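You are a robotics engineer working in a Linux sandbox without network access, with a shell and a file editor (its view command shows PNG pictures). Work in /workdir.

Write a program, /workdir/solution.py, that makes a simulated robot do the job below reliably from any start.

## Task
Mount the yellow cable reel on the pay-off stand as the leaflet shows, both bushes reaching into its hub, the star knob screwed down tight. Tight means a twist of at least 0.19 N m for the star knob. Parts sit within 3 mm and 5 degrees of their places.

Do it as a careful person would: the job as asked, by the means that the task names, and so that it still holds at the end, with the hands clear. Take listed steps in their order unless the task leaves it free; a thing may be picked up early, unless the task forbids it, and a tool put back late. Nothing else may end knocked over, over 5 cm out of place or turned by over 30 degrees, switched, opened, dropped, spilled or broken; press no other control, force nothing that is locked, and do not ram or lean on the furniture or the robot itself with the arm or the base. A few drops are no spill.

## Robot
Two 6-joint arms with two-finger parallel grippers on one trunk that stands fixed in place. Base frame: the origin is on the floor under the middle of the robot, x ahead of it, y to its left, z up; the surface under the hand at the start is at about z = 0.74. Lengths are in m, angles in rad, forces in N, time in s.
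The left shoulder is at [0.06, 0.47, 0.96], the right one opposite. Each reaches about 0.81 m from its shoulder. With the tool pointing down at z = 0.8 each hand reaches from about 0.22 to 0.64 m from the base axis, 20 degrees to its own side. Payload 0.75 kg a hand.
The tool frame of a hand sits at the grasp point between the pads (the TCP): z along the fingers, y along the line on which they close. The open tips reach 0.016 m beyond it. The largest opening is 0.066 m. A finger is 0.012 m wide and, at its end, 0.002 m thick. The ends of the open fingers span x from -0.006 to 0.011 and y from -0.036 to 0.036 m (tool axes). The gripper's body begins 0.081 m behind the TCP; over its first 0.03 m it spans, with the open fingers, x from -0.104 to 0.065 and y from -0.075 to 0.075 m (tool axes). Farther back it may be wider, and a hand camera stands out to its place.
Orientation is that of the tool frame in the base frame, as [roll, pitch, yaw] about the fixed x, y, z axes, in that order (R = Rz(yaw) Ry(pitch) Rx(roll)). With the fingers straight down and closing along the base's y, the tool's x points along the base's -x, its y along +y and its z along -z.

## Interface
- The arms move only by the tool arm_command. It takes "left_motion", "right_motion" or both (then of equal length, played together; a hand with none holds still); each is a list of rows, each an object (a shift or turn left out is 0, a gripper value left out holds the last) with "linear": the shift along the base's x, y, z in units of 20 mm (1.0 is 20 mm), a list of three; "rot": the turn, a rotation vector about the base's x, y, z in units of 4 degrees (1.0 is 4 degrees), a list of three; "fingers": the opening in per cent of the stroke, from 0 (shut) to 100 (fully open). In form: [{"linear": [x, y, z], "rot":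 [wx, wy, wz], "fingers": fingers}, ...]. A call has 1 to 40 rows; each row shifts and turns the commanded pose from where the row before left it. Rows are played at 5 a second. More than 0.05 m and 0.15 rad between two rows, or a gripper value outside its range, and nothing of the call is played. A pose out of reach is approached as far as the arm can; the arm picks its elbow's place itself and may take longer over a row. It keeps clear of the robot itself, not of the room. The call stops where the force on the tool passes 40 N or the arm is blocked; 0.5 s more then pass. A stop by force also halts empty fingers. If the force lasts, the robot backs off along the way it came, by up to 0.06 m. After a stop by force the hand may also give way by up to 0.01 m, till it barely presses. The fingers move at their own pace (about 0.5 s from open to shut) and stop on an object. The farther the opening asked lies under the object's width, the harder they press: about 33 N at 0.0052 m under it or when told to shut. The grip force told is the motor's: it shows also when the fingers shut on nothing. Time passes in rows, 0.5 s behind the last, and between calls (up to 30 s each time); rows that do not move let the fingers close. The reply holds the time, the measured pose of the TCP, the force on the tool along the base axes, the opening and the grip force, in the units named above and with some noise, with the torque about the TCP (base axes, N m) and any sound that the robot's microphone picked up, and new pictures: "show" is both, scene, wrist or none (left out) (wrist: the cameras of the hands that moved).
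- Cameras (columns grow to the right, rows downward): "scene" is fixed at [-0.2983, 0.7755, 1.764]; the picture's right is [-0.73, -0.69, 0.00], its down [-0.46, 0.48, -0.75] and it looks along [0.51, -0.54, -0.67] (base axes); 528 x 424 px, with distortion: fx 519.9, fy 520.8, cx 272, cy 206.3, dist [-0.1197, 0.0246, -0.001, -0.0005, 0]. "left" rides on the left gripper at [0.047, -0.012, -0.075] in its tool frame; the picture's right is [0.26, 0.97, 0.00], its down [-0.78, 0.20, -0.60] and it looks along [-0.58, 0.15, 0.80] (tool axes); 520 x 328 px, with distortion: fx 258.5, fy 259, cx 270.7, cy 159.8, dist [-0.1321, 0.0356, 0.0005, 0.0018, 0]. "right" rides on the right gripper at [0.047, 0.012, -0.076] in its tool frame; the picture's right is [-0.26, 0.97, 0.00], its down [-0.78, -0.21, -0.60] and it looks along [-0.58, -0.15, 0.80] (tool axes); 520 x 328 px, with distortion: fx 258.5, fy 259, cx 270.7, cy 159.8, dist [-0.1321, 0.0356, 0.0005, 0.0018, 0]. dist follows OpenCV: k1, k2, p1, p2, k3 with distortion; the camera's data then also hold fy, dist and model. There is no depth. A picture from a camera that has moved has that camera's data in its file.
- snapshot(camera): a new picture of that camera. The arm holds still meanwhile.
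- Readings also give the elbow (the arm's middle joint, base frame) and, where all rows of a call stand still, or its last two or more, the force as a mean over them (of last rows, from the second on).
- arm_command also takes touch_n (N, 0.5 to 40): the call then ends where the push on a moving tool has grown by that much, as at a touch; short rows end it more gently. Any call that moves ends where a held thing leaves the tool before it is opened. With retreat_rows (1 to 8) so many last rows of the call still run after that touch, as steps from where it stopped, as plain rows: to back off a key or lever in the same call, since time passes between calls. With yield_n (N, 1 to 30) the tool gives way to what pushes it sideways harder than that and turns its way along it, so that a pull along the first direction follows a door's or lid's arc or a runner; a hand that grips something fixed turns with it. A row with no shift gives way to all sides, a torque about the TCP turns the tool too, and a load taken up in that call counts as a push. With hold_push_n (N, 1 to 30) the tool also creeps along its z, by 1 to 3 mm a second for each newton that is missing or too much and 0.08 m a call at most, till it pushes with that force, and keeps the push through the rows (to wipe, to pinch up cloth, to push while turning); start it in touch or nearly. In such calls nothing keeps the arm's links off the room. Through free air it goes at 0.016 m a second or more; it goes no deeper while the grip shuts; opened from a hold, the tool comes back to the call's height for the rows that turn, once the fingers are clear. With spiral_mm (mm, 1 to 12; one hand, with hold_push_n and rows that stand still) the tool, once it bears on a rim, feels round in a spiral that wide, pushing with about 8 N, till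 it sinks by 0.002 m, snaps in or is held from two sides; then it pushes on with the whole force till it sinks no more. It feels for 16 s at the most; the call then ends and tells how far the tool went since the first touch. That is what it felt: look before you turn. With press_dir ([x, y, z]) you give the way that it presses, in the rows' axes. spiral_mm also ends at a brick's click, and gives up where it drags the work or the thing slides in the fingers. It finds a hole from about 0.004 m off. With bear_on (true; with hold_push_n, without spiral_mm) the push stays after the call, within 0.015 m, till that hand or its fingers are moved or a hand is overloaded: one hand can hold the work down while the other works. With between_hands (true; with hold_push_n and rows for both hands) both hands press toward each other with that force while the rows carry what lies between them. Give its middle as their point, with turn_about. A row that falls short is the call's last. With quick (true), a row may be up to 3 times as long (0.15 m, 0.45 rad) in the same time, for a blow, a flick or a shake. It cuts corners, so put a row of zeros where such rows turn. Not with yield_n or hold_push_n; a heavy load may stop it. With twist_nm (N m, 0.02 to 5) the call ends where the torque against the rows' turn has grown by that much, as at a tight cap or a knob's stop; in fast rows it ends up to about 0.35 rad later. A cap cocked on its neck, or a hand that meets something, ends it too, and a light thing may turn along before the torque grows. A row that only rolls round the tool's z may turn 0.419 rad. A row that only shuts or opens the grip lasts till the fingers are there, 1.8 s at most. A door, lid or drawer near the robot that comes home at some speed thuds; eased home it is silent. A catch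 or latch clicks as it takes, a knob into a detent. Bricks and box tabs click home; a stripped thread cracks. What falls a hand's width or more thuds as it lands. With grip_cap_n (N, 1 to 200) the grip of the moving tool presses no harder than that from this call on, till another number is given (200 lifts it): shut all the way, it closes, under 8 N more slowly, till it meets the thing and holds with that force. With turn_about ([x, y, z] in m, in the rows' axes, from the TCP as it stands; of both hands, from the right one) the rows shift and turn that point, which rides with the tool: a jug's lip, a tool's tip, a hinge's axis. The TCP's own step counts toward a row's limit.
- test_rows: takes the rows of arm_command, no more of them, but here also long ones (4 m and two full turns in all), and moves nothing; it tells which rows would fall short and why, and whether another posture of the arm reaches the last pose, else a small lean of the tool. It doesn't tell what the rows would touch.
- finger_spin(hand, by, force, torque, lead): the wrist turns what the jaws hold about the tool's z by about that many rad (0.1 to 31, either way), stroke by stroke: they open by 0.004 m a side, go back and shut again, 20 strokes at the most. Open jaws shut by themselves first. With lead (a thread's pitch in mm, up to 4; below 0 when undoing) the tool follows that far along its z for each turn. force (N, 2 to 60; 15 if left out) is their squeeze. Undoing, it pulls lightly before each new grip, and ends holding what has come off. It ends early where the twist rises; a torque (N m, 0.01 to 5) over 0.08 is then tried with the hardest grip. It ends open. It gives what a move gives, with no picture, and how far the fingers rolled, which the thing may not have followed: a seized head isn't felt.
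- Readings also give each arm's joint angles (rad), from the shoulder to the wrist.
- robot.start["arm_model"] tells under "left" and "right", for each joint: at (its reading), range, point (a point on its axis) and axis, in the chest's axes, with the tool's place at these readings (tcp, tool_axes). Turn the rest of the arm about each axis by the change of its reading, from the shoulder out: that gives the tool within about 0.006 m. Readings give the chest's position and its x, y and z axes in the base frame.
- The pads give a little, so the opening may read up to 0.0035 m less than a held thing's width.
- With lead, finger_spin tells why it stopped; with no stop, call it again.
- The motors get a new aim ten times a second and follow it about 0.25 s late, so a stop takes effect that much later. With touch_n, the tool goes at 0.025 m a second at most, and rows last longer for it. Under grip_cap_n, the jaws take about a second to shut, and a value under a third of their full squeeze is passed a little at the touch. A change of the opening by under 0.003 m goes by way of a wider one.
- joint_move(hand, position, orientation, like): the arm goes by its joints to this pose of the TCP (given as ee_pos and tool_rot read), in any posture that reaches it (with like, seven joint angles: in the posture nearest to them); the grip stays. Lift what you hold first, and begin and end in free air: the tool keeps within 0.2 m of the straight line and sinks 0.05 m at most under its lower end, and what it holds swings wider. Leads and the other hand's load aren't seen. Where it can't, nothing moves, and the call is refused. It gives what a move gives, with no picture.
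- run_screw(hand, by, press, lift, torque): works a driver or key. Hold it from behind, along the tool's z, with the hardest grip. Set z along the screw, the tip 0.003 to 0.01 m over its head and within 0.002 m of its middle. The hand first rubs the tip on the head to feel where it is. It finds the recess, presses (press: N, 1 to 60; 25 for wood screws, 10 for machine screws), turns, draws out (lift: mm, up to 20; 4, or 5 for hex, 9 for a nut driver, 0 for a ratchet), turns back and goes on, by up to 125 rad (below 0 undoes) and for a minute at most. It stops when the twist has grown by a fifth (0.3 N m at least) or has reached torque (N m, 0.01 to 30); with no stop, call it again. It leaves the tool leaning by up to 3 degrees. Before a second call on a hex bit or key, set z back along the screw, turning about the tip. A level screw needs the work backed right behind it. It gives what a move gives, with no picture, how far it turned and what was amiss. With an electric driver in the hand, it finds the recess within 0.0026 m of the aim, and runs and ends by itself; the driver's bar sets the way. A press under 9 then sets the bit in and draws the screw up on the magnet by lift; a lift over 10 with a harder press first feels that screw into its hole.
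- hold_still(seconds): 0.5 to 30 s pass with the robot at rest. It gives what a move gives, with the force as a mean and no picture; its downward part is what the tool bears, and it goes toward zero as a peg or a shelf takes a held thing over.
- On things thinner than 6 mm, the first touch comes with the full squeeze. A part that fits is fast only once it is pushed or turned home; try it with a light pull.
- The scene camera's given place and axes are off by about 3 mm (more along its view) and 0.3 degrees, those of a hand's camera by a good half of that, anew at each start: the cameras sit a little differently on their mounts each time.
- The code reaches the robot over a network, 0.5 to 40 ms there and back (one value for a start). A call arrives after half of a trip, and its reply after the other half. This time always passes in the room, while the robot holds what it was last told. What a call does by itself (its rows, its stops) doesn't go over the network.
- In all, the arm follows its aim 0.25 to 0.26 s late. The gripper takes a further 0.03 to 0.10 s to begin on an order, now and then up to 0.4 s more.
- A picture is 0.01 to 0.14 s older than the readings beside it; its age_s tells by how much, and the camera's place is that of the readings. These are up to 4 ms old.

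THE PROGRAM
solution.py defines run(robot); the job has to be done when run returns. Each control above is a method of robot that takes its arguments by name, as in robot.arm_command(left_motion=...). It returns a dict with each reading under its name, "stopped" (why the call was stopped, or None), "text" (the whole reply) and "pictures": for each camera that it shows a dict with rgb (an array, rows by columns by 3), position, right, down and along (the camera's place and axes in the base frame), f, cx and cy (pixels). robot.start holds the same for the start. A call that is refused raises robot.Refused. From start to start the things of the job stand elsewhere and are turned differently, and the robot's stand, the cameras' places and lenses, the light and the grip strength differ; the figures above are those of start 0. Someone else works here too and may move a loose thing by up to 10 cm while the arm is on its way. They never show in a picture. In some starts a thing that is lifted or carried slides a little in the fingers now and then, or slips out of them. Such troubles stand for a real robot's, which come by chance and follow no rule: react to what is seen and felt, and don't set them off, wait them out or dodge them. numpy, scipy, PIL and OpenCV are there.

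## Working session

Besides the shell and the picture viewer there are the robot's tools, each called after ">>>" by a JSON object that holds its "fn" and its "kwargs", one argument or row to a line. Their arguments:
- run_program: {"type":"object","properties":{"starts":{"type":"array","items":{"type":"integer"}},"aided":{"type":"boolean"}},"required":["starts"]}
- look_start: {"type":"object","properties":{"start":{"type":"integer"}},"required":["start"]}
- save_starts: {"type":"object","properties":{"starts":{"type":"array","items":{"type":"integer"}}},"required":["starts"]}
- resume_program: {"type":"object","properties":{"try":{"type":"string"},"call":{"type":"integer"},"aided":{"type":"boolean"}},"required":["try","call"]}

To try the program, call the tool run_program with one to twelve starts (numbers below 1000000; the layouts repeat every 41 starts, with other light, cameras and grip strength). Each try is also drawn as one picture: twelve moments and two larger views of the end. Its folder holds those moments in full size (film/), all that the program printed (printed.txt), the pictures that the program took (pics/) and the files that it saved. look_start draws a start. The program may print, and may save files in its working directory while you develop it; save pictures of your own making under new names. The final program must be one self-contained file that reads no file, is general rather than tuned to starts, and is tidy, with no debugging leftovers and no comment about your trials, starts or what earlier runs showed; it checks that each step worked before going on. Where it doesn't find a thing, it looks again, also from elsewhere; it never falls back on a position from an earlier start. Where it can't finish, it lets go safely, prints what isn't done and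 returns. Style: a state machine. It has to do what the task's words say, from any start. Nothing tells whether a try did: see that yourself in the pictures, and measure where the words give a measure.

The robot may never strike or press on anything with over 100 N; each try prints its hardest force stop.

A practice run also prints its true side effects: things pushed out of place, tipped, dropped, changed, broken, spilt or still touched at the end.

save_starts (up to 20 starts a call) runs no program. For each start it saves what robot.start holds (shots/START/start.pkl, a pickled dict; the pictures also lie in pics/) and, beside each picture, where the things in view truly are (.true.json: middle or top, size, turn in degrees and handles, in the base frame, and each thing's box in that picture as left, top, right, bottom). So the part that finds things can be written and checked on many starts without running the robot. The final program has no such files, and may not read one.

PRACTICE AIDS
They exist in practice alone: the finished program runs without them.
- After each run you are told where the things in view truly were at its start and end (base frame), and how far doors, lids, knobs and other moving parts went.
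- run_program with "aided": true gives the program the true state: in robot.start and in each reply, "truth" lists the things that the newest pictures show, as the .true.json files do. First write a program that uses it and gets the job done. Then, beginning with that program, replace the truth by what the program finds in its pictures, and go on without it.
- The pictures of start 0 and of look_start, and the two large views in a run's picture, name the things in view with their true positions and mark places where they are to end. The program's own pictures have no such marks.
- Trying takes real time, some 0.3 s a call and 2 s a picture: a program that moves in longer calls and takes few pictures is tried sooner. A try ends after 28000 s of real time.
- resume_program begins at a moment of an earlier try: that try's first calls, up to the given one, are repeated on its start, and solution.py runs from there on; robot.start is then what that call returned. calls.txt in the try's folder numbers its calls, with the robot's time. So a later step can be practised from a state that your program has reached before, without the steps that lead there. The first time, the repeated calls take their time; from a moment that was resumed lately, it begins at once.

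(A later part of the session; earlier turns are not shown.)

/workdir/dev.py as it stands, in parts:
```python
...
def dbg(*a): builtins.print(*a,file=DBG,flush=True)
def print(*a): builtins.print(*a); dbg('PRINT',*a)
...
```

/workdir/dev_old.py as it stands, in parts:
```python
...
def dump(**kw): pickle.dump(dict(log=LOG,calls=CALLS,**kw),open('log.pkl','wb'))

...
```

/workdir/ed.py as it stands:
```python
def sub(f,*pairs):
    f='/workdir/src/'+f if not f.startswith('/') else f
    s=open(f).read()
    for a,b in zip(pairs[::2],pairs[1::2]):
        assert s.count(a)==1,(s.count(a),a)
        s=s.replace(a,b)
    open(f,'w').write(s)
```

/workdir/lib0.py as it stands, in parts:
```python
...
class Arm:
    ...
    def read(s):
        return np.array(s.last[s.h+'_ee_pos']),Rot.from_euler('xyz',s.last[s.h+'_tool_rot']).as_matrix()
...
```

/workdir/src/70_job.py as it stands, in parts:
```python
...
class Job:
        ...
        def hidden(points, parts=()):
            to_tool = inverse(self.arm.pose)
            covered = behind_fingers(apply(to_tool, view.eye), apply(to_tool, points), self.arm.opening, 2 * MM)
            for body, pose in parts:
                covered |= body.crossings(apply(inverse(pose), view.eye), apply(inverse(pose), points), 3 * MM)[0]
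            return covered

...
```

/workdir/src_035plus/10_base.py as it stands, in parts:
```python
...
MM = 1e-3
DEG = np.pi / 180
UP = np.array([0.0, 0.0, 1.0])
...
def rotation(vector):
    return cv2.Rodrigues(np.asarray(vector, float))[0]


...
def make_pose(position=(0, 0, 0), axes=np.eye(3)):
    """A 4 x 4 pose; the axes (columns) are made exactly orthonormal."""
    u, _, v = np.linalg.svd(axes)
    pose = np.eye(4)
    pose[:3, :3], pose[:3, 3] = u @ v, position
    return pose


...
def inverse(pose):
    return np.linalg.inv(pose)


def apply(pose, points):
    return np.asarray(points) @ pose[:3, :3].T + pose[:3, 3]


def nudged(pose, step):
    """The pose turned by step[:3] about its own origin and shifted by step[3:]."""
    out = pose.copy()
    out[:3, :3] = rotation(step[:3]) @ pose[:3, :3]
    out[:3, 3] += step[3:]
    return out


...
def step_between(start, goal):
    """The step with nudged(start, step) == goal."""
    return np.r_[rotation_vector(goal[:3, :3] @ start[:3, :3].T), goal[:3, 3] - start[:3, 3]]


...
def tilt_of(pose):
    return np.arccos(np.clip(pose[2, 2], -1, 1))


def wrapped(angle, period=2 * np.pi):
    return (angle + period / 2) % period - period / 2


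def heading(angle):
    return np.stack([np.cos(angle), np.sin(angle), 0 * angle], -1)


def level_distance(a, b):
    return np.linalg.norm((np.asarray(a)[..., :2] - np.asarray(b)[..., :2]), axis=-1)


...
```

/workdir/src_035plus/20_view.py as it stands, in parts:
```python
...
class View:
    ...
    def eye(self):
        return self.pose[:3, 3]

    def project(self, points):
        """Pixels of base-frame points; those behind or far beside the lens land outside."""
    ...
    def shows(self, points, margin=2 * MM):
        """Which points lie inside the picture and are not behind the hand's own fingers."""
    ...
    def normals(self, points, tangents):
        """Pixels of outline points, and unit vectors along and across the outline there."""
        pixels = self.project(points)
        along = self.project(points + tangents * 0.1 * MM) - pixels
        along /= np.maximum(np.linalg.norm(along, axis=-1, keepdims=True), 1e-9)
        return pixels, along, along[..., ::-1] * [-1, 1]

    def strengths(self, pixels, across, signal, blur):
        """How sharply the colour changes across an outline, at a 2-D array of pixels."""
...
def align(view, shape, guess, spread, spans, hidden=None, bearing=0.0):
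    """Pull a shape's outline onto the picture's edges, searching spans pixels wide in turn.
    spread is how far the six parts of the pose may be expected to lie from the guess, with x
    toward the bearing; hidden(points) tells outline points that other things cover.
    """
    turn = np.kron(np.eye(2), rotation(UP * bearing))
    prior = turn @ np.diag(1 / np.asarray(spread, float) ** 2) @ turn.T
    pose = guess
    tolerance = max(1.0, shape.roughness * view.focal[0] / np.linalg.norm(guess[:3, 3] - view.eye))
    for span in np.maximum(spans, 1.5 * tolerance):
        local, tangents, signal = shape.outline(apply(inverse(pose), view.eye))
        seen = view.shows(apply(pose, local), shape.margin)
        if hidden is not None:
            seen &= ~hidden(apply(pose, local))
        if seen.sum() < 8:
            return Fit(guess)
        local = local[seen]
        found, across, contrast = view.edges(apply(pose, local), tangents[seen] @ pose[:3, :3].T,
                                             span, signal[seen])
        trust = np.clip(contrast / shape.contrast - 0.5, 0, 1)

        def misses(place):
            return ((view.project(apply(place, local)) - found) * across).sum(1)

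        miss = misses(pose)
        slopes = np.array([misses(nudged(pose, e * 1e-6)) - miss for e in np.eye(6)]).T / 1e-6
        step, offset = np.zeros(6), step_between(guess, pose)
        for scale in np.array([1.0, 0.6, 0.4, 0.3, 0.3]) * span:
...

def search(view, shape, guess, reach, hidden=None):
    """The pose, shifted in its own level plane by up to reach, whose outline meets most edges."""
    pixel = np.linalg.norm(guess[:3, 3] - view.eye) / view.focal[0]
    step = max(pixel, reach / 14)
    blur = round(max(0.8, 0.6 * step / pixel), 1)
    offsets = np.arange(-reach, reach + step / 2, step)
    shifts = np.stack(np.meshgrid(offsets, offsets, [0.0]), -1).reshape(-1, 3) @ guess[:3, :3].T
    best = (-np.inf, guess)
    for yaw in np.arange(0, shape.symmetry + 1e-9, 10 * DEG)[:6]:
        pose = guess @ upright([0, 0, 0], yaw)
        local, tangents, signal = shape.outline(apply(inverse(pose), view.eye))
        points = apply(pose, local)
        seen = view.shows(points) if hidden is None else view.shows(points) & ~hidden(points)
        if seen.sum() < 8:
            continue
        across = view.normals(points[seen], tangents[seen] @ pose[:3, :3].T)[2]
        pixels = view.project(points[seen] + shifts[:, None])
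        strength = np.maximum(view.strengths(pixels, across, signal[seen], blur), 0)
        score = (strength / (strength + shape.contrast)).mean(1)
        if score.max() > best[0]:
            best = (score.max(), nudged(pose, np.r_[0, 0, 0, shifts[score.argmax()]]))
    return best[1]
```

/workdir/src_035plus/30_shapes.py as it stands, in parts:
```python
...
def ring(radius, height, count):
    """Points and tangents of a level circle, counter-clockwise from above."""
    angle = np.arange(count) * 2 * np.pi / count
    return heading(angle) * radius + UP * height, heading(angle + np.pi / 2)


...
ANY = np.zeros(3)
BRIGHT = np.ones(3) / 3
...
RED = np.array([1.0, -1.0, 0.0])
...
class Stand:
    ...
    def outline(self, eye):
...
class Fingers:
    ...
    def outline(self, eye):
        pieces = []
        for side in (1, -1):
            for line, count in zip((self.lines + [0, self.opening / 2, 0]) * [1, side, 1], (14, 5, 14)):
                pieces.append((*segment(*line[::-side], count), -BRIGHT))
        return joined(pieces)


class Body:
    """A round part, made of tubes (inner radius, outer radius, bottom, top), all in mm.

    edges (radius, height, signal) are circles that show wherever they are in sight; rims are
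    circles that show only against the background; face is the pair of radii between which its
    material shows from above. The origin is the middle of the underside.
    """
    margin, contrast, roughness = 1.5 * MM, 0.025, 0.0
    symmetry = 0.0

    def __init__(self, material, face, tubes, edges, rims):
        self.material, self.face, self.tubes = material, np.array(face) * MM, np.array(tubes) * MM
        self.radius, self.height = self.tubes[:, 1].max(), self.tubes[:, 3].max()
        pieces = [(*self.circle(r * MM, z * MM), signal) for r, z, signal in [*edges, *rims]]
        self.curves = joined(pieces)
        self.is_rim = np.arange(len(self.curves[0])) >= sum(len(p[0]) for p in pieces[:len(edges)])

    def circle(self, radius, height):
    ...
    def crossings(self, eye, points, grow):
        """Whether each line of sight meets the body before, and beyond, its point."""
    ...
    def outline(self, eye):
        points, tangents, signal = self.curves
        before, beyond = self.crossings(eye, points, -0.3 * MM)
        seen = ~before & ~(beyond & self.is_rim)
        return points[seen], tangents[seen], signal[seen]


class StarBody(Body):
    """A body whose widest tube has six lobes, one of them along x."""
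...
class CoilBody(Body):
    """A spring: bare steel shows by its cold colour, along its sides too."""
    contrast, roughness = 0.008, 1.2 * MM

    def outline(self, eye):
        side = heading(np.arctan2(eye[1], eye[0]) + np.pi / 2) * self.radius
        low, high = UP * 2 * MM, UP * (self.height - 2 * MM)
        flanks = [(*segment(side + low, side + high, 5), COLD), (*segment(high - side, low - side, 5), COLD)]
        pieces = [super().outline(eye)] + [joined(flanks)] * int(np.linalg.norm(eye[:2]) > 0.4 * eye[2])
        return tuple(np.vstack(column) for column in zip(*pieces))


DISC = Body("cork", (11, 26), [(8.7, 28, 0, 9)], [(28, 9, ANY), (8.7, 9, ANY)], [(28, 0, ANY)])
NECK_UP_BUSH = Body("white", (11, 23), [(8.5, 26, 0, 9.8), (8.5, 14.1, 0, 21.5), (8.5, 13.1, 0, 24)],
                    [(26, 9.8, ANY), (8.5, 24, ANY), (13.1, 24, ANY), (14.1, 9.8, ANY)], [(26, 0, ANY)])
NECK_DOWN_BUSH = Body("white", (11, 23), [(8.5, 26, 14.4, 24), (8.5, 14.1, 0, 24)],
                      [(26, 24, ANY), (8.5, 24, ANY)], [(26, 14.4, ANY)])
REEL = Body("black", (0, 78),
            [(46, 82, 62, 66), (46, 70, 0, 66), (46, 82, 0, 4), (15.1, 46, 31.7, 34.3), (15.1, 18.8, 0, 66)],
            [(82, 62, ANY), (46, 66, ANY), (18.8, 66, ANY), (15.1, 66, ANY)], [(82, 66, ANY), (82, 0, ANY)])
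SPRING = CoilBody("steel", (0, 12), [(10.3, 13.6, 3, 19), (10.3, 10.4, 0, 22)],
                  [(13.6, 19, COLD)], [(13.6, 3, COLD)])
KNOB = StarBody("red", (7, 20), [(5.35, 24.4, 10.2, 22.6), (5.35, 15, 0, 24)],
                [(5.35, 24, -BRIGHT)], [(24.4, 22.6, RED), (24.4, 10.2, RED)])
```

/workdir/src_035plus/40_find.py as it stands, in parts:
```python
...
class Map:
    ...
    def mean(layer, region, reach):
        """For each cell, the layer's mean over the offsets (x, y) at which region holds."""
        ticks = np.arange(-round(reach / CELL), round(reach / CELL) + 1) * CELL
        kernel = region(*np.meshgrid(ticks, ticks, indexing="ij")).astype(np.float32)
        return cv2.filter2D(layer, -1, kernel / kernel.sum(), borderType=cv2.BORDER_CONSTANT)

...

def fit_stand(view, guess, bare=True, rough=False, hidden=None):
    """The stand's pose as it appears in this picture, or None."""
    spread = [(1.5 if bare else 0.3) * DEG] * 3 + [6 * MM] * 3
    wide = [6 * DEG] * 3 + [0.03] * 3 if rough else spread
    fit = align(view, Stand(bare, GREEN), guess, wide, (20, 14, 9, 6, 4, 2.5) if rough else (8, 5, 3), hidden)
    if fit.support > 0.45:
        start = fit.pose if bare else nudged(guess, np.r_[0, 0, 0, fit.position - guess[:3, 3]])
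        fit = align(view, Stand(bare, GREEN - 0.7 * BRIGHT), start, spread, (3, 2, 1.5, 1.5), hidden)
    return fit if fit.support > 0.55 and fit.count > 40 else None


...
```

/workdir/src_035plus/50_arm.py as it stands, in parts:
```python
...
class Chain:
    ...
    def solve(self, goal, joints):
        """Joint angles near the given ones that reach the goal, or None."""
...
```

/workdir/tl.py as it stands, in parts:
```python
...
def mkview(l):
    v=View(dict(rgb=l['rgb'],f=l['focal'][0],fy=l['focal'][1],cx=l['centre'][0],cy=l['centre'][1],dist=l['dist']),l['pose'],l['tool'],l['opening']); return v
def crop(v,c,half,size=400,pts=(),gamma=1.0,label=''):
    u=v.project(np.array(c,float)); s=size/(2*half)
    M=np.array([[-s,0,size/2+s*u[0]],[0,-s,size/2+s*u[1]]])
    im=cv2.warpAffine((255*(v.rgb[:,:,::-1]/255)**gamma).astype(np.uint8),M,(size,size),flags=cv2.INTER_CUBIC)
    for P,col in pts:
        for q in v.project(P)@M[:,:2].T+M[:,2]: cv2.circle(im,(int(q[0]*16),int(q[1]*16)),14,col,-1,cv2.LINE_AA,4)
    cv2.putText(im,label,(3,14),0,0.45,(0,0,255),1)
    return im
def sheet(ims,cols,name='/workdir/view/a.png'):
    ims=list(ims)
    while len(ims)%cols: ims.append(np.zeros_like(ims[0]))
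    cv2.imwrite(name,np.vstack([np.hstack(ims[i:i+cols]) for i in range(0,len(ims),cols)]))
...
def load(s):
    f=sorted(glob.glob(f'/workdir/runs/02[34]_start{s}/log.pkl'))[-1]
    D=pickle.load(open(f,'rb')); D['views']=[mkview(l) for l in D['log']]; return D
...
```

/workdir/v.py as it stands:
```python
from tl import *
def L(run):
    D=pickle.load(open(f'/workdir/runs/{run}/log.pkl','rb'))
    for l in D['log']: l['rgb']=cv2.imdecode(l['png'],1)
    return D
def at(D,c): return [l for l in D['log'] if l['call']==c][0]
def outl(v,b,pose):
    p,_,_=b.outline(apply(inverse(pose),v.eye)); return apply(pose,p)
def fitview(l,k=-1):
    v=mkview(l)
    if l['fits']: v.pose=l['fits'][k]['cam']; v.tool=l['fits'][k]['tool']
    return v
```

View /workdir/view/a.png

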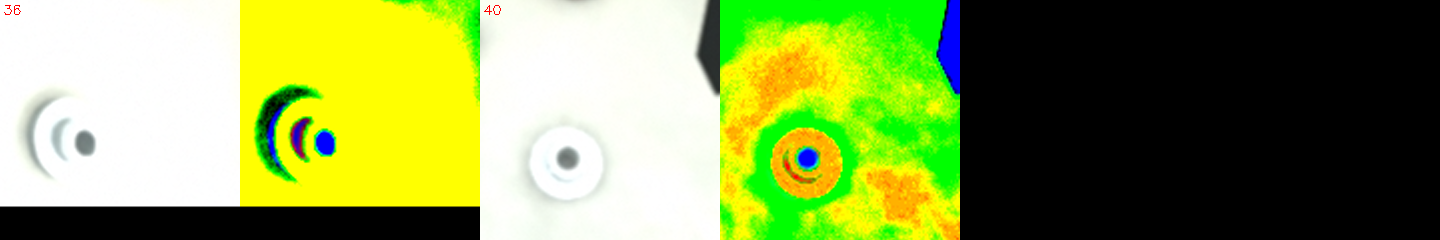

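```bash
cd /workdir; export MALLOC_TRIM_THRESHOLD_=1000000000 MALLOC_MMAP_THRESHOLD_=1000000000; cat > mkdrops.py <<'EOF'
from v import *
import re
E=[]
for d in sorted(glob.glob('runs/040*')):
    if not os.path.exists(d+'/log.pkl'): continue
    D=L(d[5:]); T=open(d+'/dbg.txt').read().split('\n')
    states=sorted(D['check'])
    for i,l in enumerate(T):
        m=re.match(r'DROP (\w+) from .* r(\d+) z(-?\d+) tilt (\d+) call (\d+) (\w+)',l)
        if not m: continue
        n,r,z,tilt,call,good=m.group(1),int(m.group(2)),int(m.group(3)),int(m.group(4)),int(m.group(5)),m.group(6)
        carry=max(k for k in states if k[1]=='carry' and k[0]<call); nxt=min([k[0] for k in states if k[0]>=call and k[1] in('choose','give_up')]+[10**6])
        c=D['check'][carry]; foot=c['stand'][:3,3]
        ls=[x for x in D['log'] if carry[0]<x['call']<=nxt]
        cen=None
        for x in ls:
            for t in x['truth']:
                p=np.array(t['centre'])
                if t['name'].split()[-1]==('bush' if n in('lower','upper') else n) and abs(level_distance(p,foot)*1e3-r)<2 and abs((p[2]-.74)*1e3-z)<2: cen=p
        if cen is None: continue
        wide=[x for x in ls if x['call']<=call][-2:]; close=[x for x in ls if x['call']>call]
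        hasclose=good=='BAD' or z>35
        E.append(dict(run=d[5:],call=call,n=n,centre=cen,tilt=tilt,good=good,wide=wide,close=close[:4] if hasclose else [],later=close[4:] if hasclose else close,check=c,start=D['start'],notfound=any('not found' in x for x in T[i+1:i+5])))
for e in E:
    for k in('wide','close','later'):
        for x in e[k]: x.pop('png',None); x['fits']=[]
pickle.dump(E,open('drops.pkl','wb'))
ims=[]
for e in E:
    if e['close'] and e['centre'][2]>.7:
        for x in (e['close'][0],e['close'][-1]): ims.append(crop(mkview(x),e['centre'],0.045*258/np.linalg.norm(x['pose'][:3,3]-e['centre']),150,label='%s %s %d'%(e['run'][9:],e['n'],e['tilt'])))
print(len(E),len(ims)); sheet(ims,10)
EOF
python mkdrops.py
```

```text
67 46
```

View /workdir/view/a.png

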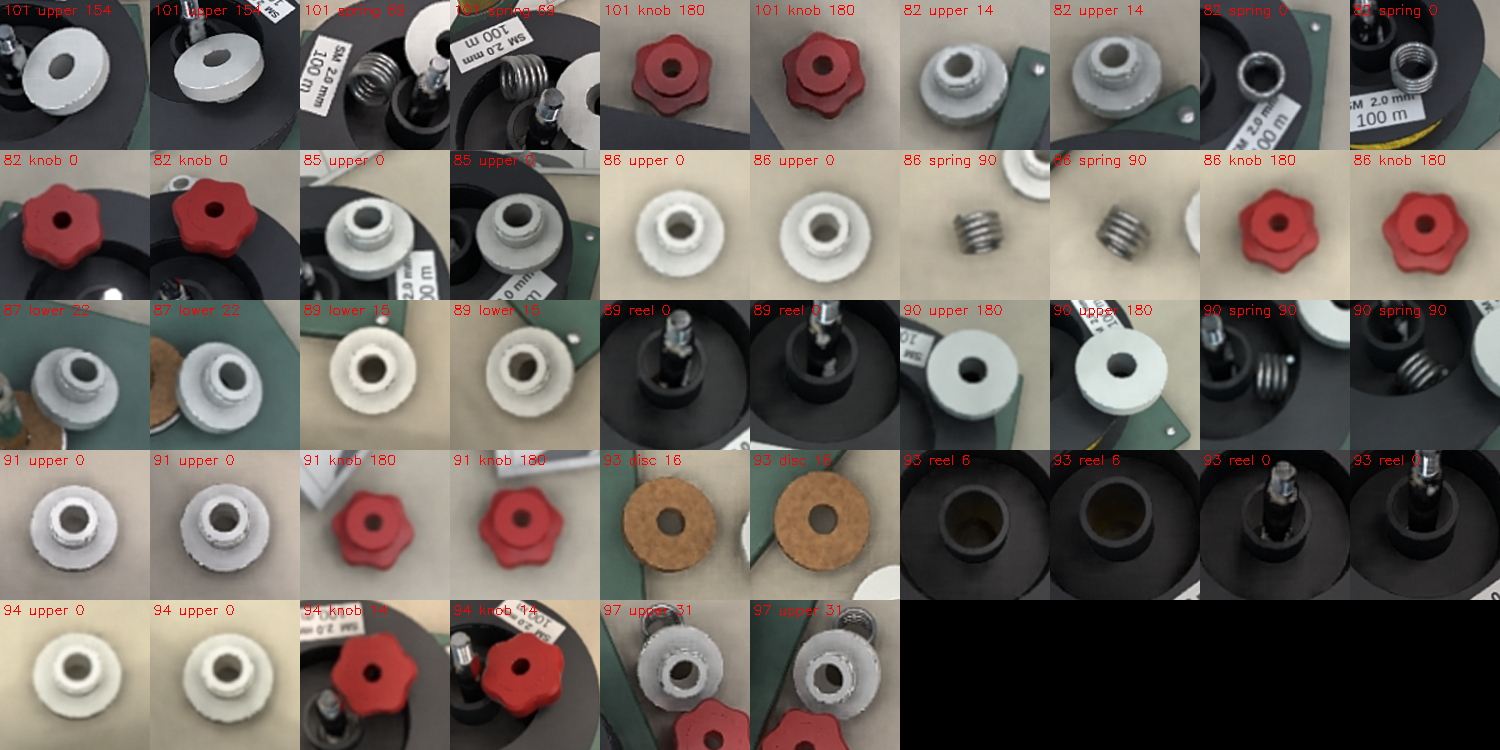

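```bash
cd /workdir; export MALLOC_TRIM_THRESHOLD_=1000000000 MALLOC_MMAP_THRESHOLD_=1000000000; rm -rf src_041; cp -r src src_041; cat > /tmp/e.py <<'EOF'
from ed import sub
sub('10_base.py','''def wrapped(''','''def tipping_of(pose):
    """The least turn that takes the vertical to the pose's z."""
    hinge = np.cross(UP, pose[:3, 2])
    return rotation(hinge * tilt_of(pose) / max(np.linalg.norm(hinge), 1e-9))


def wrapped(''')
sub('20_view.py','''def search(view, shape, guess, reach, hidden=None):''','''def edge_scores(view, shape, pose, shifts, step, hidden=None):
    """How well the shape's outline meets edges for each of these shifts, which lie step apart."""
    pixel = np.linalg.norm(pose[:3, 3] - view.eye) / view.focal[0]
    local, tangents, signal = shape.outline(apply(inverse(pose), view.eye))
    points = apply(pose, local)
    seen = view.shows(points) if hidden is None else view.shows(points) & ~hidden(points)
    if seen.sum() < 8:
        return np.zeros(len(shifts))
    across = view.normals(points[seen], tangents[seen] @ pose[:3, :3].T)[2]
    pixels = view.project(points[seen] + shifts[:, None])
    strength = np.maximum(view.strengths(pixels, across, signal[seen], round(max(0.8, 0.6 * step / pixel), 1)), 0)
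    return (strength / (strength + shape.contrast)).mean(1)


def search(view, shape, guess, reach, hidden=None):''',
'''    pixel = np.linalg.norm(guess[:3, 3] - view.eye) / view.focal[0]
    step = max(pixel, reach / 14)
    blur = round(max(0.8, 0.6 * step / pixel), 1)
''','''    step = max(np.linalg.norm(guess[:3, 3] - view.eye) / view.focal[0], reach / 14)
''','best = (-np.inf, guess)','best = (0.0, guess)',
'''        local, tangents, signal = shape.outline(apply(inverse(pose), view.eye))
        points = apply(pose, local)
        seen = view.shows(points) if hidden is None else view.shows(points) & ~hidden(points)
        if seen.sum() < 8:
            continue
        across = view.normals(points[seen], tangents[seen] @ pose[:3, :3].T)[2]
        pixels = view.project(points[seen] + shifts[:, None])
        strength = np.maximum(view.strengths(pixels, across, signal[seen], blur), 0)
        score = (strength / (strength + shape.contrast)).mean(1)
''','''        score = edge_scores(view, shape, pose, shifts, step, hidden)
''')
sub('30_shapes.py','''        return points[seen], tangents[seen], signal[seen]


class StarBody''','''        return points[seen], (tangents * np.sign(eye[2] - points[:, 2:]))[seen], signal[seen]


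class StarBody''',
'''    symmetry = 0.0
''','''    symmetry, most_tilt = 0.0, 40 * DEG
''','''    contrast, roughness = 0.008, 1.2 * MM
''','''    contrast, roughness, most_tilt = 0.008, 1.2 * MM, 90 * DEG
''')
open('/workdir/src/30_shapes.py','a').write('''HUB_UP_KNOB = StarBody("red", (7, 20), [(5.35, 24.4, 1.4, 13.8), (5.35, 15, 0, 24)],
                       [(5.35, 24, -BRIGHT), (15, 24, ANY)], [(24.4, 13.8, RED), (24.4, 1.4, RED)])
''')
sub('40_find.py','''def fit_stand(''','''def attitudes(body):
    """Turns that sample how a body may lie; one on its side points toward the robot."""
    for tilt in np.arange(0, body.most_tilt + 1e-9, 18 * DEG):
        count = int(20 * np.sin(tilt)) + 1
        for toward, yaw in product(np.arange(count) * 2 * np.pi / count, np.arange(0, body.symmetry + 1e-9, 0.27)):
            if tilt < 80 * DEG or np.cos(toward) < 0.01:
                yield rotation(heading(toward + np.pi / 2) * tilt) @ rotation(UP * yaw)


def merged(fits, guess):
    """The pose on which fits in several views agree."""
    floor = np.diag(np.r_[[1 * DEG] * 3, [0.7 * MM] * 3] ** 2)
    weights = [np.linalg.inv(np.linalg.inv(fit.information + np.eye(6) * 10) + floor) for fit in fits]
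    pull = sum(weight @ step_between(guess, fit.pose) for weight, fit in zip(weights, fits))
    return nudged(guess, np.linalg.solve(sum(weights), pull))


def fit_in_space(views, body, place):
    """The pose of a body that lies anyhow with its middle near this place, and its outline's support."""
    def best_shift(pose, reach, step):
        ticks = np.arange(-reach, reach + step / 2, step)
        shifts = np.stack(np.meshgrid(ticks, ticks, ticks), -1).reshape(-1, 3)
        score = sum(edge_scores(view, body, pose, shifts, step) for view in views)
        return score.max(), nudged(pose, np.r_[0, 0, 0, shifts[score.argmax()]])

    def about(middle, axes):
        return make_pose(middle - axes[:, 2] * body.height / 2, axes)

    def refined(pose):
        for spans in ((5, 3, 2), (3, 2, 1.5), (2, 1.5)):
            fits = [align(view, body, pose, [6 * DEG] * 3 + [2 * MM] * 3, spans) for view in views]
            pose = merged(fits, pose)
        fits = [align(view, body, pose, [0.5 * DEG] * 3 + [0.5 * MM] * 3, (2, 1.5)) for view in views]
        return pose, np.mean([fit.support for fit in fits])

    middle = apply(best_shift(about(place, np.eye(3)), 21 * MM, 3 * MM)[1], UP * body.height / 2)
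    guesses = sorted((best_shift(about(middle, axes), 7.5 * MM, 2.5 * MM) for axes in attitudes(body)),
                     key=lambda guess: -guess[0])
    return max((refined(pose) for _, pose in guesses[:4]), key=lambda found: found[1])


def fit_stand(''')
EOF
PYTHONPATH=. python /tmp/e.py; cat > d6.py <<'EOF'
from v import *
E=pickle.load(open('drops.pkl','rb'))
B=dict(disc=[DISC],lower=[NECK_UP_BUSH,NECK_DOWN_BUSH],upper=[NECK_UP_BUSH,NECK_DOWN_BUSH],spring=[SPRING],knob=[KNOB,HUB_UP_KNOB],reel=[REEL])
rng=np.random.default_rng(0)
for e in E:
    if not e['close'] or e['centre'][2]<.7 or len(sys.argv)>1 and e['n'] not in sys.argv[1:]: continue
    V=[mkview(l) for l in e['close']][:3]; t0=time.time(); out=[]
    g=e['centre']+rng.uniform(-.01,.01,3)
    for k,b in enumerate(B[e['n']]):
        p,s=fit_in_space(V,b,g); t=tilt_of(p)/DEG
        out.append('s%.2f t%3.0f d%s'%(s,180-t if k else t,((apply(p,UP*b.height/2)-e['centre'])*1e3).round(0)))
    print(e['run'][9:],e['n'],'z%.0f t%d:'%((e['centre'][2]-.74)*1e3,e['tilt']),' | '.join(out),'%.1fs'%(time.time()-t0),flush=True)
EOF
python d6.py
```

```text
101 upper z114 t154: s0.57 t 26 d[ 3.  9. 11.] | s0.99 t154 d[ 1.  3. -2.] 7.8s
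101 spring z105 t69: s0.45 t 91 d[-17.  16.  31.] 4.8s
101 knob z12 t180: s0.75 t 13 d[ 1.  2. -6.] | s0.89 t179 d[ 0.  3. -0.] 15.3s
82 upper z18 t14: s0.63 t 14 d[ 8.  2. -2.] | s0.40 t172 d[  6.   3. -12.] 7.0s
82 spring z116 t0: s0.24 t 94 d[-15. -14.   6.] 4.3s
82 knob z117 t0: s0.93 t  0 d[ 8.  3. -2.] | s0.52 t172 d[7. 3. 6.] 15.8s
85 upper z117 t0: s0.93 t  0 d[-1.  4. -0.] | s0.81 t179 d[ -1.   4. -15.] 7.0s
86 upper z12 t0: s0.85 t  0 d[-3. -2. -3.] | s0.71 t167 d[ -1.  -1. -19.] 7.7s
86 spring z13 t90: s0.47 t 22 d[-5. -6.  1.] 4.7s
86 knob z12 t180: s0.77 t 15 d[-3. -1. -7.] | s0.92 t180 d[-2. -1. -2.] 17.1s
87 lower z33 t22: s0.92 t 22 d[-2.  2. -3.] | s0.78 t158 d[  0.   7. -16.] 7.6s
89 lower z18 t15: s0.89 t 16 d[ 4.  2. -2.] | s0.81 t165 d[  7.   2. -15.] 7.3s
89 reel z62 t0: s0.92 t  0 d[ 3.  2. -1.] 6.9s
90 upper z117 t180: s0.47 t  1 d[ 2.  2. 13.] | s0.93 t180 d[ 2.  2. -1.] 7.2s
90 spring z87 t90: s0.27 t 74 d[-15. -26. -12.] 5.0s
91 upper z12 t0: s0.89 t  0 d[ 1.  2. -4.] | s0.70 t179 d[  1.   1. -17.] 7.4s
91 knob z12 t180: s0.76 t 10 d[  1.   2. -10.] | s0.87 t180 d[ 2.  2. -3.] 17.3s
93 disc z12 t16: s0.93 t 15 d[ 2.  4. -3.] 3.5s
93 reel z42 t6: s0.98 t  6 d[-0.  3. -1.] 7.6s
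93 reel z63 t0: s0.93 t  0 d[ 0.  3. -1.] 7.6s
94 upper z12 t0: s0.80 t  0 d[ 2. -0. -3.] | s0.62 t178 d[  1.  -1. -16.] 7.1s
94 knob z115 t14: s0.99 t 14 d[ 0. -0. -0.] | s0.57 t170 d[1. 1. 8.] 16.9s
97 upper z23 t31: s0.87 t 31 d[ 2. -4. -2.] | s0.71 t151 d[  9.  -6. -14.] 7.4s
```

```bash
cd /workdir; export MALLOC_TRIM_THRESHOLD_=1000000000 MALLOC_MMAP_THRESHOLD_=1000000000; cat > d7.py <<'EOF'
from v import *
E=pickle.load(open('drops.pkl','rb'))
def coil_points():
    P=[ring(r*MM,z*MM,24) for r in (10.6,12,13.3) for z in np.linspace(1.5,20.5,7)]
    return np.vstack([p[0] for p in P]),np.vstack([p[1] for p in P])
CP,CT=coil_points()
def tensor(v):
    if not hasattr(v,'T'):
        g=np.log(v.rgb.mean(2)+25); g=cv2.GaussianBlur(g,(0,0),0.6); gy,gx=np.gradient(g)
        T=cv2.GaussianBlur(np.dstack([gx*gx,gx*gy,gy*gy]),(0,0),1.3); tr=T[...,0]+T[...,2]
        v.T=(T/(tr+0.04**2)[...,None]).astype(np.float32)
    return v.T
def stripes(v,pose,shifts):
    eye=apply(inverse(pose),v.eye)
    before,_=SPRING.crossings(eye,CP,-0.9*MM); P=apply(pose,CP[~before]); Tn=CT[~before]@pose[:3,:3].T
    ok=v.shows(P)
    if ok.sum()<20: return np.zeros(len(shifts))
    px,along,across=v.normals(P[ok],Tn[ok]); c=P.mean(0)
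    pix=(px[None]+(v.project(c+shifts)-v.project(c))[:,None]).astype(np.float32)
    T=cv2.remap(tensor(v),pix,None,cv2.INTER_LINEAR)
    q=lambda d:np.c_[d[:,0]**2,2*d[:,0]*d[:,1],d[:,1]**2]
    return np.einsum('npc,pc->n',T,(q(across)-K*q(along)).astype(np.float32))/ok.sum()
def best(V,mid,axes,reach,step):
    t=np.arange(-reach,reach+step/2,step); S=np.stack(np.meshgrid(t,t,t),-1).reshape(-1,3)
    pose=make_pose(mid-axes[:,2]*.011,axes); sc=sum(stripes(v,pose,S) for v in V)/len(V)
    return sc.max(),mid+S[sc.argmax()],axes
rng=np.random.default_rng(0)
for K in (1,):
  for e in E:
    if e['n']!='spring': continue
    V=[mkview(l) for l in (e['close'][:3] or e['wide'])]; t0=time.time()
    g=e['centre']+rng.uniform(-.008,.008,3)
    R=sorted((best(V,g,a,.015,.003) for a in attitudes(SPRING)),key=lambda r:-r[0])
    s,m,a=max((best(V,m,rotation(d)@a,.002,.001) for _,m,a in R[:2] for d in np.vstack([np.zeros(3),np.eye(3)*.15,-np.eye(3)*.15])),key=lambda r:r[0])
    print(e['run'][9:],len(V),'z%.0f t%d: s%.2f t%.0f'%((e['centre'][2]-.74)*1e3,e['tilt'],s,np.degrees(np.arccos(a[2,2]))),((m-e['centre'])*1e3).round(0),'%.1fs'%(time.time()-t0),'off %.2f'%max(best(V,g+[.05,0,0],a,.015,.003)[0] for a in list(attitudes(SPRING))[::5]),flush=True)
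EOF
python d7.py
```

```text
101 3 z105 t69: s0.44 t75 [ 0.  2. -2.] 6.9s off 0.43
82 2 z11 t0: s0.58 t14 [7. 2. 6.] 4.7s off 0.29
82 3 z116 t0: s0.74 t18 [9. 3. 5.] 6.6s off 0.34
85 2 z11 t0: s0.62 t18 [-0.  5.  6.] 4.9s off 0.03
85 2 z11 t0: s0.68 t9 [-0.  5.  6.] 4.6s off 0.01
85 2 z11 t0: s0.61 t11 [-0.  6.  5.] 5.3s off 0.08
85 2 z11 t0: s0.63 t18 [-0.  6.  5.] 4.6s off 0.08
86 3 z13 t90: s0.37 t89 [-6. -3.  1.] 7.4s off 0.09
90 3 z87 t90: s0.33 t72 [-1.  7. 10.] 7.2s off 0.32
91 2 z11 t0: s0.56 t22 [1. 2. 7.] 4.8s off 0.26
91 2 z11 t0: s0.44 t29 [1. 2. 8.] 4.7s off 0.15
91 2 z23 t0: s0.62 t29 [ 1.  1. 11.] 5.1s off 0.25
94 2 z11 t0: s0.59 t10 [2. 0. 4.] 4.8s off 0.05
94 2 z23 t0: s0.68 t18 [ 3.  0. 10.] 4.6s off 0.37
```

```bash
cd /workdir; ls; wc -l src/*.py; cat build.sh; cat src/10_base.py src/20_view.py
```

```text
a.py
b.py
build.sh
c.py
cal1.pkl
cal1.py
cal2.py
cal3.py
d1.py
d2.py
d3.py
d4.py
d5.py
d6.py
d7.py
dev.py
dev_old.py
dims.py
drops.pkl
ed.py
exp.py
exp_drop.py
exp_knob.py
exp_reel.py
exp_stack.py
fin1.py
fin2.py
fr1.py
fr2.py
fr3.py
fr4.py
geo.py
lay.pkl
lay.py
lib0.py
mkdrops.py
mont.py
pics
r1.py
r2.py
r3.py
r4.py
rooms.pkl
runs
shots
sl.py
sm.py
solution.py
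src
src_035plus
src_041
start0
sv.out
sv.py
t2.py
t3.py
t4.py
t5.py
t6.py
t7.py
t8.py
t9.py
t_core.py
tl.py
v.py
view
   95 src/10_base.py
  196 src/20_view.py
  178 src/30_shapes.py
  267 src/40_find.py
  257 src/50_arm.py
  358 src/60_plan.py
  559 src/70_job.py
 1910 total
cat src/[1-7]*.py dev.py exp.py > solution.py
from collections import namedtuple
from functools import partial
from itertools import islice, product, takewhile

import cv2
import numpy as np
from scipy.ndimage import gaussian_filter1d

MM = 1e-3
DEG = np.pi / 180
UP = np.array([0.0, 0.0, 1.0])
TABLE_Z = 0.74


# ---------------------------------------------------------------- poses

def rotation(vector):
    return cv2.Rodrigues(np.asarray(vector, float))[0]


def rotation_vector(matrix):
    skew = 0.5 * (matrix - matrix.T)[[2, 0, 1], [1, 2, 0]]
    sine, cosine = np.linalg.norm(skew), 0.5 * (np.trace(matrix) - 1)
    if cosine < -0.99:
        return cv2.Rodrigues(np.ascontiguousarray(matrix))[0].ravel()
    return skew * np.arctan2(sine, cosine) / max(sine, 1e-12)


def make_pose(position=(0, 0, 0), axes=np.eye(3)):
    """A 4 x 4 pose; the axes (columns) are made exactly orthonormal."""
    u, _, v = np.linalg.svd(axes)
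    pose = np.eye(4)
    pose[:3, :3], pose[:3, 3] = u @ v, position
    return pose


def upright(position, yaw=0.0):
    return make_pose(position, rotation(UP * yaw))


def inverse(pose):
    return np.linalg.inv(pose)


def apply(pose, points):
    return np.asarray(points) @ pose[:3, :3].T + pose[:3, 3]


def nudged(pose, step):
    """The pose turned by step[:3] about its own origin and shifted by step[3:]."""
    out = pose.copy()
    out[:3, :3] = rotation(step[:3]) @ pose[:3, :3]
    out[:3, 3] += step[3:]
    return out


def raised(pose, height):
    return nudged(pose, np.r_[0, 0, 0, 0, 0, height])


def step_between(start, goal):
    """The step with nudged(start, step) == goal."""
    return np.r_[rotation_vector(goal[:3, :3] @ start[:3, :3].T), goal[:3, 3] - start[:3, 3]]


def yaw_of(pose):
    return np.arctan2(pose[1, 0], pose[0, 0])


def tilt_of(pose):
    return np.arccos(np.clip(pose[2, 2], -1, 1))


def tipping_of(pose):
    """The least turn that takes the vertical to the pose's z."""
    hinge = np.cross(UP, pose[:3, 2])
    return rotation(hinge * tilt_of(pose) / max(np.linalg.norm(hinge), 1e-9))


def wrapped(angle, period=2 * np.pi):
    return (angle + period / 2) % period - period / 2


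def heading(angle):
    return np.stack([np.cos(angle), np.sin(angle), 0 * angle], -1)


def level_distance(a, b):
    return np.linalg.norm((np.asarray(a)[..., :2] - np.asarray(b)[..., :2]), axis=-1)


def tool_axes(yaw, lean=0.0):
    """Fingers down, then leaning so that they point toward the heading yaw."""
    return rotation(UP * yaw) @ rotation([0, -lean, 0]) @ np.diag([-1.0, 1.0, -1.0])


# ---------------------------------------------------------------- pictures

def camera_pose(picture):
    axes = np.array([picture["right"], picture["down"], picture["along"]], float).T
    return make_pose(picture["position"], axes)


class View:
    """A picture with the pose of its camera and, on a hand, of the fingers in it."""

    def __init__(self, picture, pose, tool=None, opening=0.0):
        self.rgb = np.asarray(picture["rgb"], np.float32)
        self.focal = np.array([picture["f"], picture.get("fy", picture["f"])])
        self.centre = np.array([picture["cx"], picture["cy"]])
        self.dist = np.array(picture.get("dist", np.zeros(5)), float)
        self.size = np.array(self.rgb.shape[1::-1])
        self.pose, self.tool, self.opening = pose, tool, opening
        self.slope_maps = {}

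    @property
    def eye(self):
        return self.pose[:3, 3]

    def project(self, points):
        """Pixels of base-frame points; those behind or far beside the lens land outside."""
        local = (points - self.eye) @ self.pose[:3, :3]
        depth = np.maximum(local[..., 2], 1e-4)
        x, y = np.clip(local[..., 0] / depth, -2, 2), np.clip(local[..., 1] / depth, -2, 2)
        k1, k2, p1, p2, k3 = self.dist
        r = x * x + y * y
        gain = 1 + r * (k1 + r * (k2 + r * k3))
        bent = np.stack([x * gain + 2 * p1 * x * y + p2 * (r + 2 * x * x),
                         y * gain + 2 * p2 * x * y + p1 * (r + 2 * y * y)], -1)
        return bent * self.focal + self.centre

    def shows(self, points, margin=2 * MM):
        """Which points lie inside the picture and are not behind the hand's own fingers."""
        pixels = self.project(points)
        seen = np.all((pixels > 3) & (pixels < self.size - 4), -1)
        if self.tool is not None:
            to_tool = inverse(self.tool)
            seen &= ~behind_fingers(apply(to_tool, self.eye), apply(to_tool, points),
                                    self.opening, margin)
        return seen

    def clear_pixels(self):
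        """1 at the pixels that show the room, 0 at those on or near the hand's own fingers."""
        width, height = self.size
        grid = np.stack(np.meshgrid(np.arange(1.5, width, 4), np.arange(1.5, height, 4)), -1)
        rays = cv2.undistortPoints(((grid - self.centre) / self.focal).reshape(-1, 1, 2), np.eye(3), self.dist)
        points = apply(self.pose, 0.3 * np.dstack([rays, np.ones((len(rays), 1))]))
        clear = self.shows(points, 3 * MM).reshape(grid.shape[:2])
        return cv2.resize(clear.astype(np.float32), (width, height))

    def colours(self, pixels):
        """Interpolated colours at a 2-D array of pixels."""
        return cv2.remap(self.rgb, pixels.astype(np.float32), None, cv2.INTER_LINEAR,
                         borderMode=cv2.BORDER_REPLICATE)

    def normals(self, points, tangents):
        """Pixels of outline points, and unit vectors along and across the outline there."""
        pixels = self.project(points)
        along = self.project(points + tangents * 0.1 * MM) - pixels
        along /= np.maximum(np.linalg.norm(along, axis=-1, keepdims=True), 1e-9)
        return pixels, along, along[..., ::-1] * [-1, 1]

    def strengths(self, pixels, across, signal, blur):
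        """How sharply the colour changes across an outline, at a 2-D array of pixels."""
        if blur not in self.slope_maps:
            smooth = cv2.GaussianBlur(self.rgb, (0, 0), blur)
            level = (smooth.mean(2, keepdims=True) + 30) / blur
            self.slope_maps[blur] = [np.gradient(smooth, axis=axis) / level for axis in (1, 0)]
        pixels = pixels.astype(np.float32)
        slope = sum(cv2.remap(slopes, pixels, None, cv2.INTER_LINEAR) * across[:, [k]].astype(np.float32)
                    for k, slopes in enumerate(self.slope_maps[blur]))
        return np.where(signal.any(1), -np.einsum("npc,pc->np", slope, signal),
                        np.sqrt(np.einsum("npc,npc->np", slope, slope) / 3))

    def edges(self, points, tangents, span, signal):
        """Search across the outline, span pixels each way: edge pixels, normals, strengths.

        signal holds for each point the weights of the colour mix that falls toward the
        outside of the outline; with all three zero any change of colour counts.
        """
        pixels, along, across = self.normals(points, tangents)
        offsets = np.arange(-span - 2, span + 2.01, 0.5)
        line = pixels[:, None] + offsets[:, None] * across[:, None]
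        profile = sum(self.colours(line + k * along[:, None]) for k in (-1, 0, 1)) / 3
        slope = gaussian_filter1d(profile, 1.4, axis=1, order=1) * 2
        strength = np.where(signal.any(1)[:, None], -(slope * signal[:, None]).sum(2),
                            np.linalg.norm(slope, axis=2) / np.sqrt(3))
        peaks = (strength >= np.roll(strength, 1, 1)) & (strength > np.roll(strength, -1, 1))
        merit = np.maximum(strength, 0) ** 0.7 * peaks * (1 - 0.6 * (offsets / (span + 1)) ** 2)
        best = merit[:, 3:-3].argmax(1) + 3
        row = np.arange(len(best))
        a, b, c = (strength[row, best + k] for k in (-1, 0, 1))
        found = offsets[best] + 0.5 * np.clip((a - c) / (2 * (a - 2 * b + c) - 1e-9), -1, 1)
        contrast = b * peaks[row, best] / (profile[row, best].mean(1) + 30)
        return pixels + found[:, None] * across, across, contrast


# A finger as a convex wedge: rows (normal, offset) in the tool frame, y from its inner face.
FINGER_WEDGE = np.array([[0, -1, 0, 0.0], [0, 0, 1, 16 * MM], [-0.965, 0, 0.262, 5.3 * MM],
                         [0.950, 0, 0.313, 13.5 * MM], [0, 0.925, 0.38, 8.7 * MM]])


def behind_fingers(eye, points, opening, margin):
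    """Whether the lines of sight from eye to the points (tool frame) pass through a finger."""
    hidden = np.zeros(points.shape[:-1], bool)
    for side in (1, -1):
        start = eye * [1, side, 1] - [0, opening / 2, 0]
        sight = (points - eye) * [1, side, 1]
        room = FINGER_WEDGE[:, 3] + margin - FINGER_WEDGE[:, :3] @ start
        rate = sight @ FINGER_WEDGE[:, :3].T
        limit = room / np.where(np.abs(rate) < 1e-9, 1e-9, rate)
        enter = np.where(rate < 0, limit, 0).max(-1)
        leave = np.where(rate >= 0, limit, 1).min(-1)
        hidden |= np.maximum(enter, 0) < np.minimum(leave, 1)
    return hidden


class Fit:
    """Where an outline lies in a picture, how sure that is, and how much of it has edges."""

    def __init__(self, pose, information=np.zeros((6, 6)), support=0.0, count=0):
        self.pose, self.information, self.support, self.count = pose, information, support, count

    @property
    def position(self):
        return self.pose[:3, 3]


def align(view, shape, guess, spread, spans, hidden=None, bearing=0.0):
    """Pull a shape's outline onto the picture's edges, searching spans pixels wide in turn.

    spread is how far the six parts of the pose may be expected to lie from the guess, with x
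    toward the bearing; hidden(points) tells outline points that other things cover.
    """
    turn = np.kron(np.eye(2), rotation(UP * bearing))
    prior = turn @ np.diag(1 / np.asarray(spread, float) ** 2) @ turn.T
    pose = guess
    tolerance = max(1.0, shape.roughness * view.focal[0] / np.linalg.norm(guess[:3, 3] - view.eye))
    for span in np.maximum(spans, 1.5 * tolerance):
        local, tangents, signal = shape.outline(apply(inverse(pose), view.eye))
        seen = view.shows(apply(pose, local), shape.margin)
        if hidden is not None:
            seen &= ~hidden(apply(pose, local))
        if seen.sum() < 8:
            return Fit(guess)
        local = local[seen]
        found, across, contrast = view.edges(apply(pose, local), tangents[seen] @ pose[:3, :3].T,
                                             span, signal[seen])
        trust = np.clip(contrast / shape.contrast - 0.5, 0, 1)

        def misses(place):
            return ((view.project(apply(place, local)) - found) * across).sum(1)

        miss = misses(pose)
        slopes = np.array([misses(nudged(pose, e * 1e-6)) - miss for e in np.eye(6)]).T / 1e-6
        step, offset = np.zeros(6), step_between(guess, pose)
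        for scale in np.array([1.0, 0.6, 0.4, 0.3, 0.3]) * span:
            weight = trust / (1 + ((miss + slopes @ step) / scale) ** 2) ** 2 / max(span / 3, 0.7) ** 2
            information = slopes.T @ (slopes * weight[:, None])
            step = -np.linalg.solve(information + prior, slopes.T @ (weight * miss) + prior @ offset)
        pose = nudged(pose, step)
    hits = trust * (np.abs(misses(pose)) < tolerance)
    return Fit(pose, information, hits.mean(), hits.sum())


def edge_scores(view, shape, pose, shifts, step, hidden=None):
    """How well the shape's outline meets edges for each of these shifts, which lie step apart."""
    pixel = np.linalg.norm(pose[:3, 3] - view.eye) / view.focal[0]
    local, tangents, signal = shape.outline(apply(inverse(pose), view.eye))
    points = apply(pose, local)
    seen = view.shows(points) if hidden is None else view.shows(points) & ~hidden(points)
    if seen.sum() < 8:
        return np.zeros(len(shifts))
    across = view.normals(points[seen], tangents[seen] @ pose[:3, :3].T)[2]
    pixels = view.project(points[seen] + shifts[:, None])
    strength = np.maximum(view.strengths(pixels, across, signal[seen], round(max(0.8, 0.6 * step / pixel), 1)), 0)
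    return (strength / (strength + shape.contrast)).mean(1)


def search(view, shape, guess, reach, hidden=None):
    """The pose, shifted in its own level plane by up to reach, whose outline meets most edges."""
    step = max(np.linalg.norm(guess[:3, 3] - view.eye) / view.focal[0], reach / 14)
    offsets = np.arange(-reach, reach + step / 2, step)
    shifts = np.stack(np.meshgrid(offsets, offsets, [0.0]), -1).reshape(-1, 3) @ guess[:3, :3].T
    best = (0.0, guess)
    for yaw in np.arange(0, shape.symmetry + 1e-9, 10 * DEG)[:6]:
        pose = guess @ upright([0, 0, 0], yaw)
        score = edge_scores(view, shape, pose, shifts, step, hidden)
        if score.max() > best[0]:
            best = (score.max(), nudged(pose, np.r_[0, 0, 0, shifts[score.argmax()]]))
    return best[1]
```

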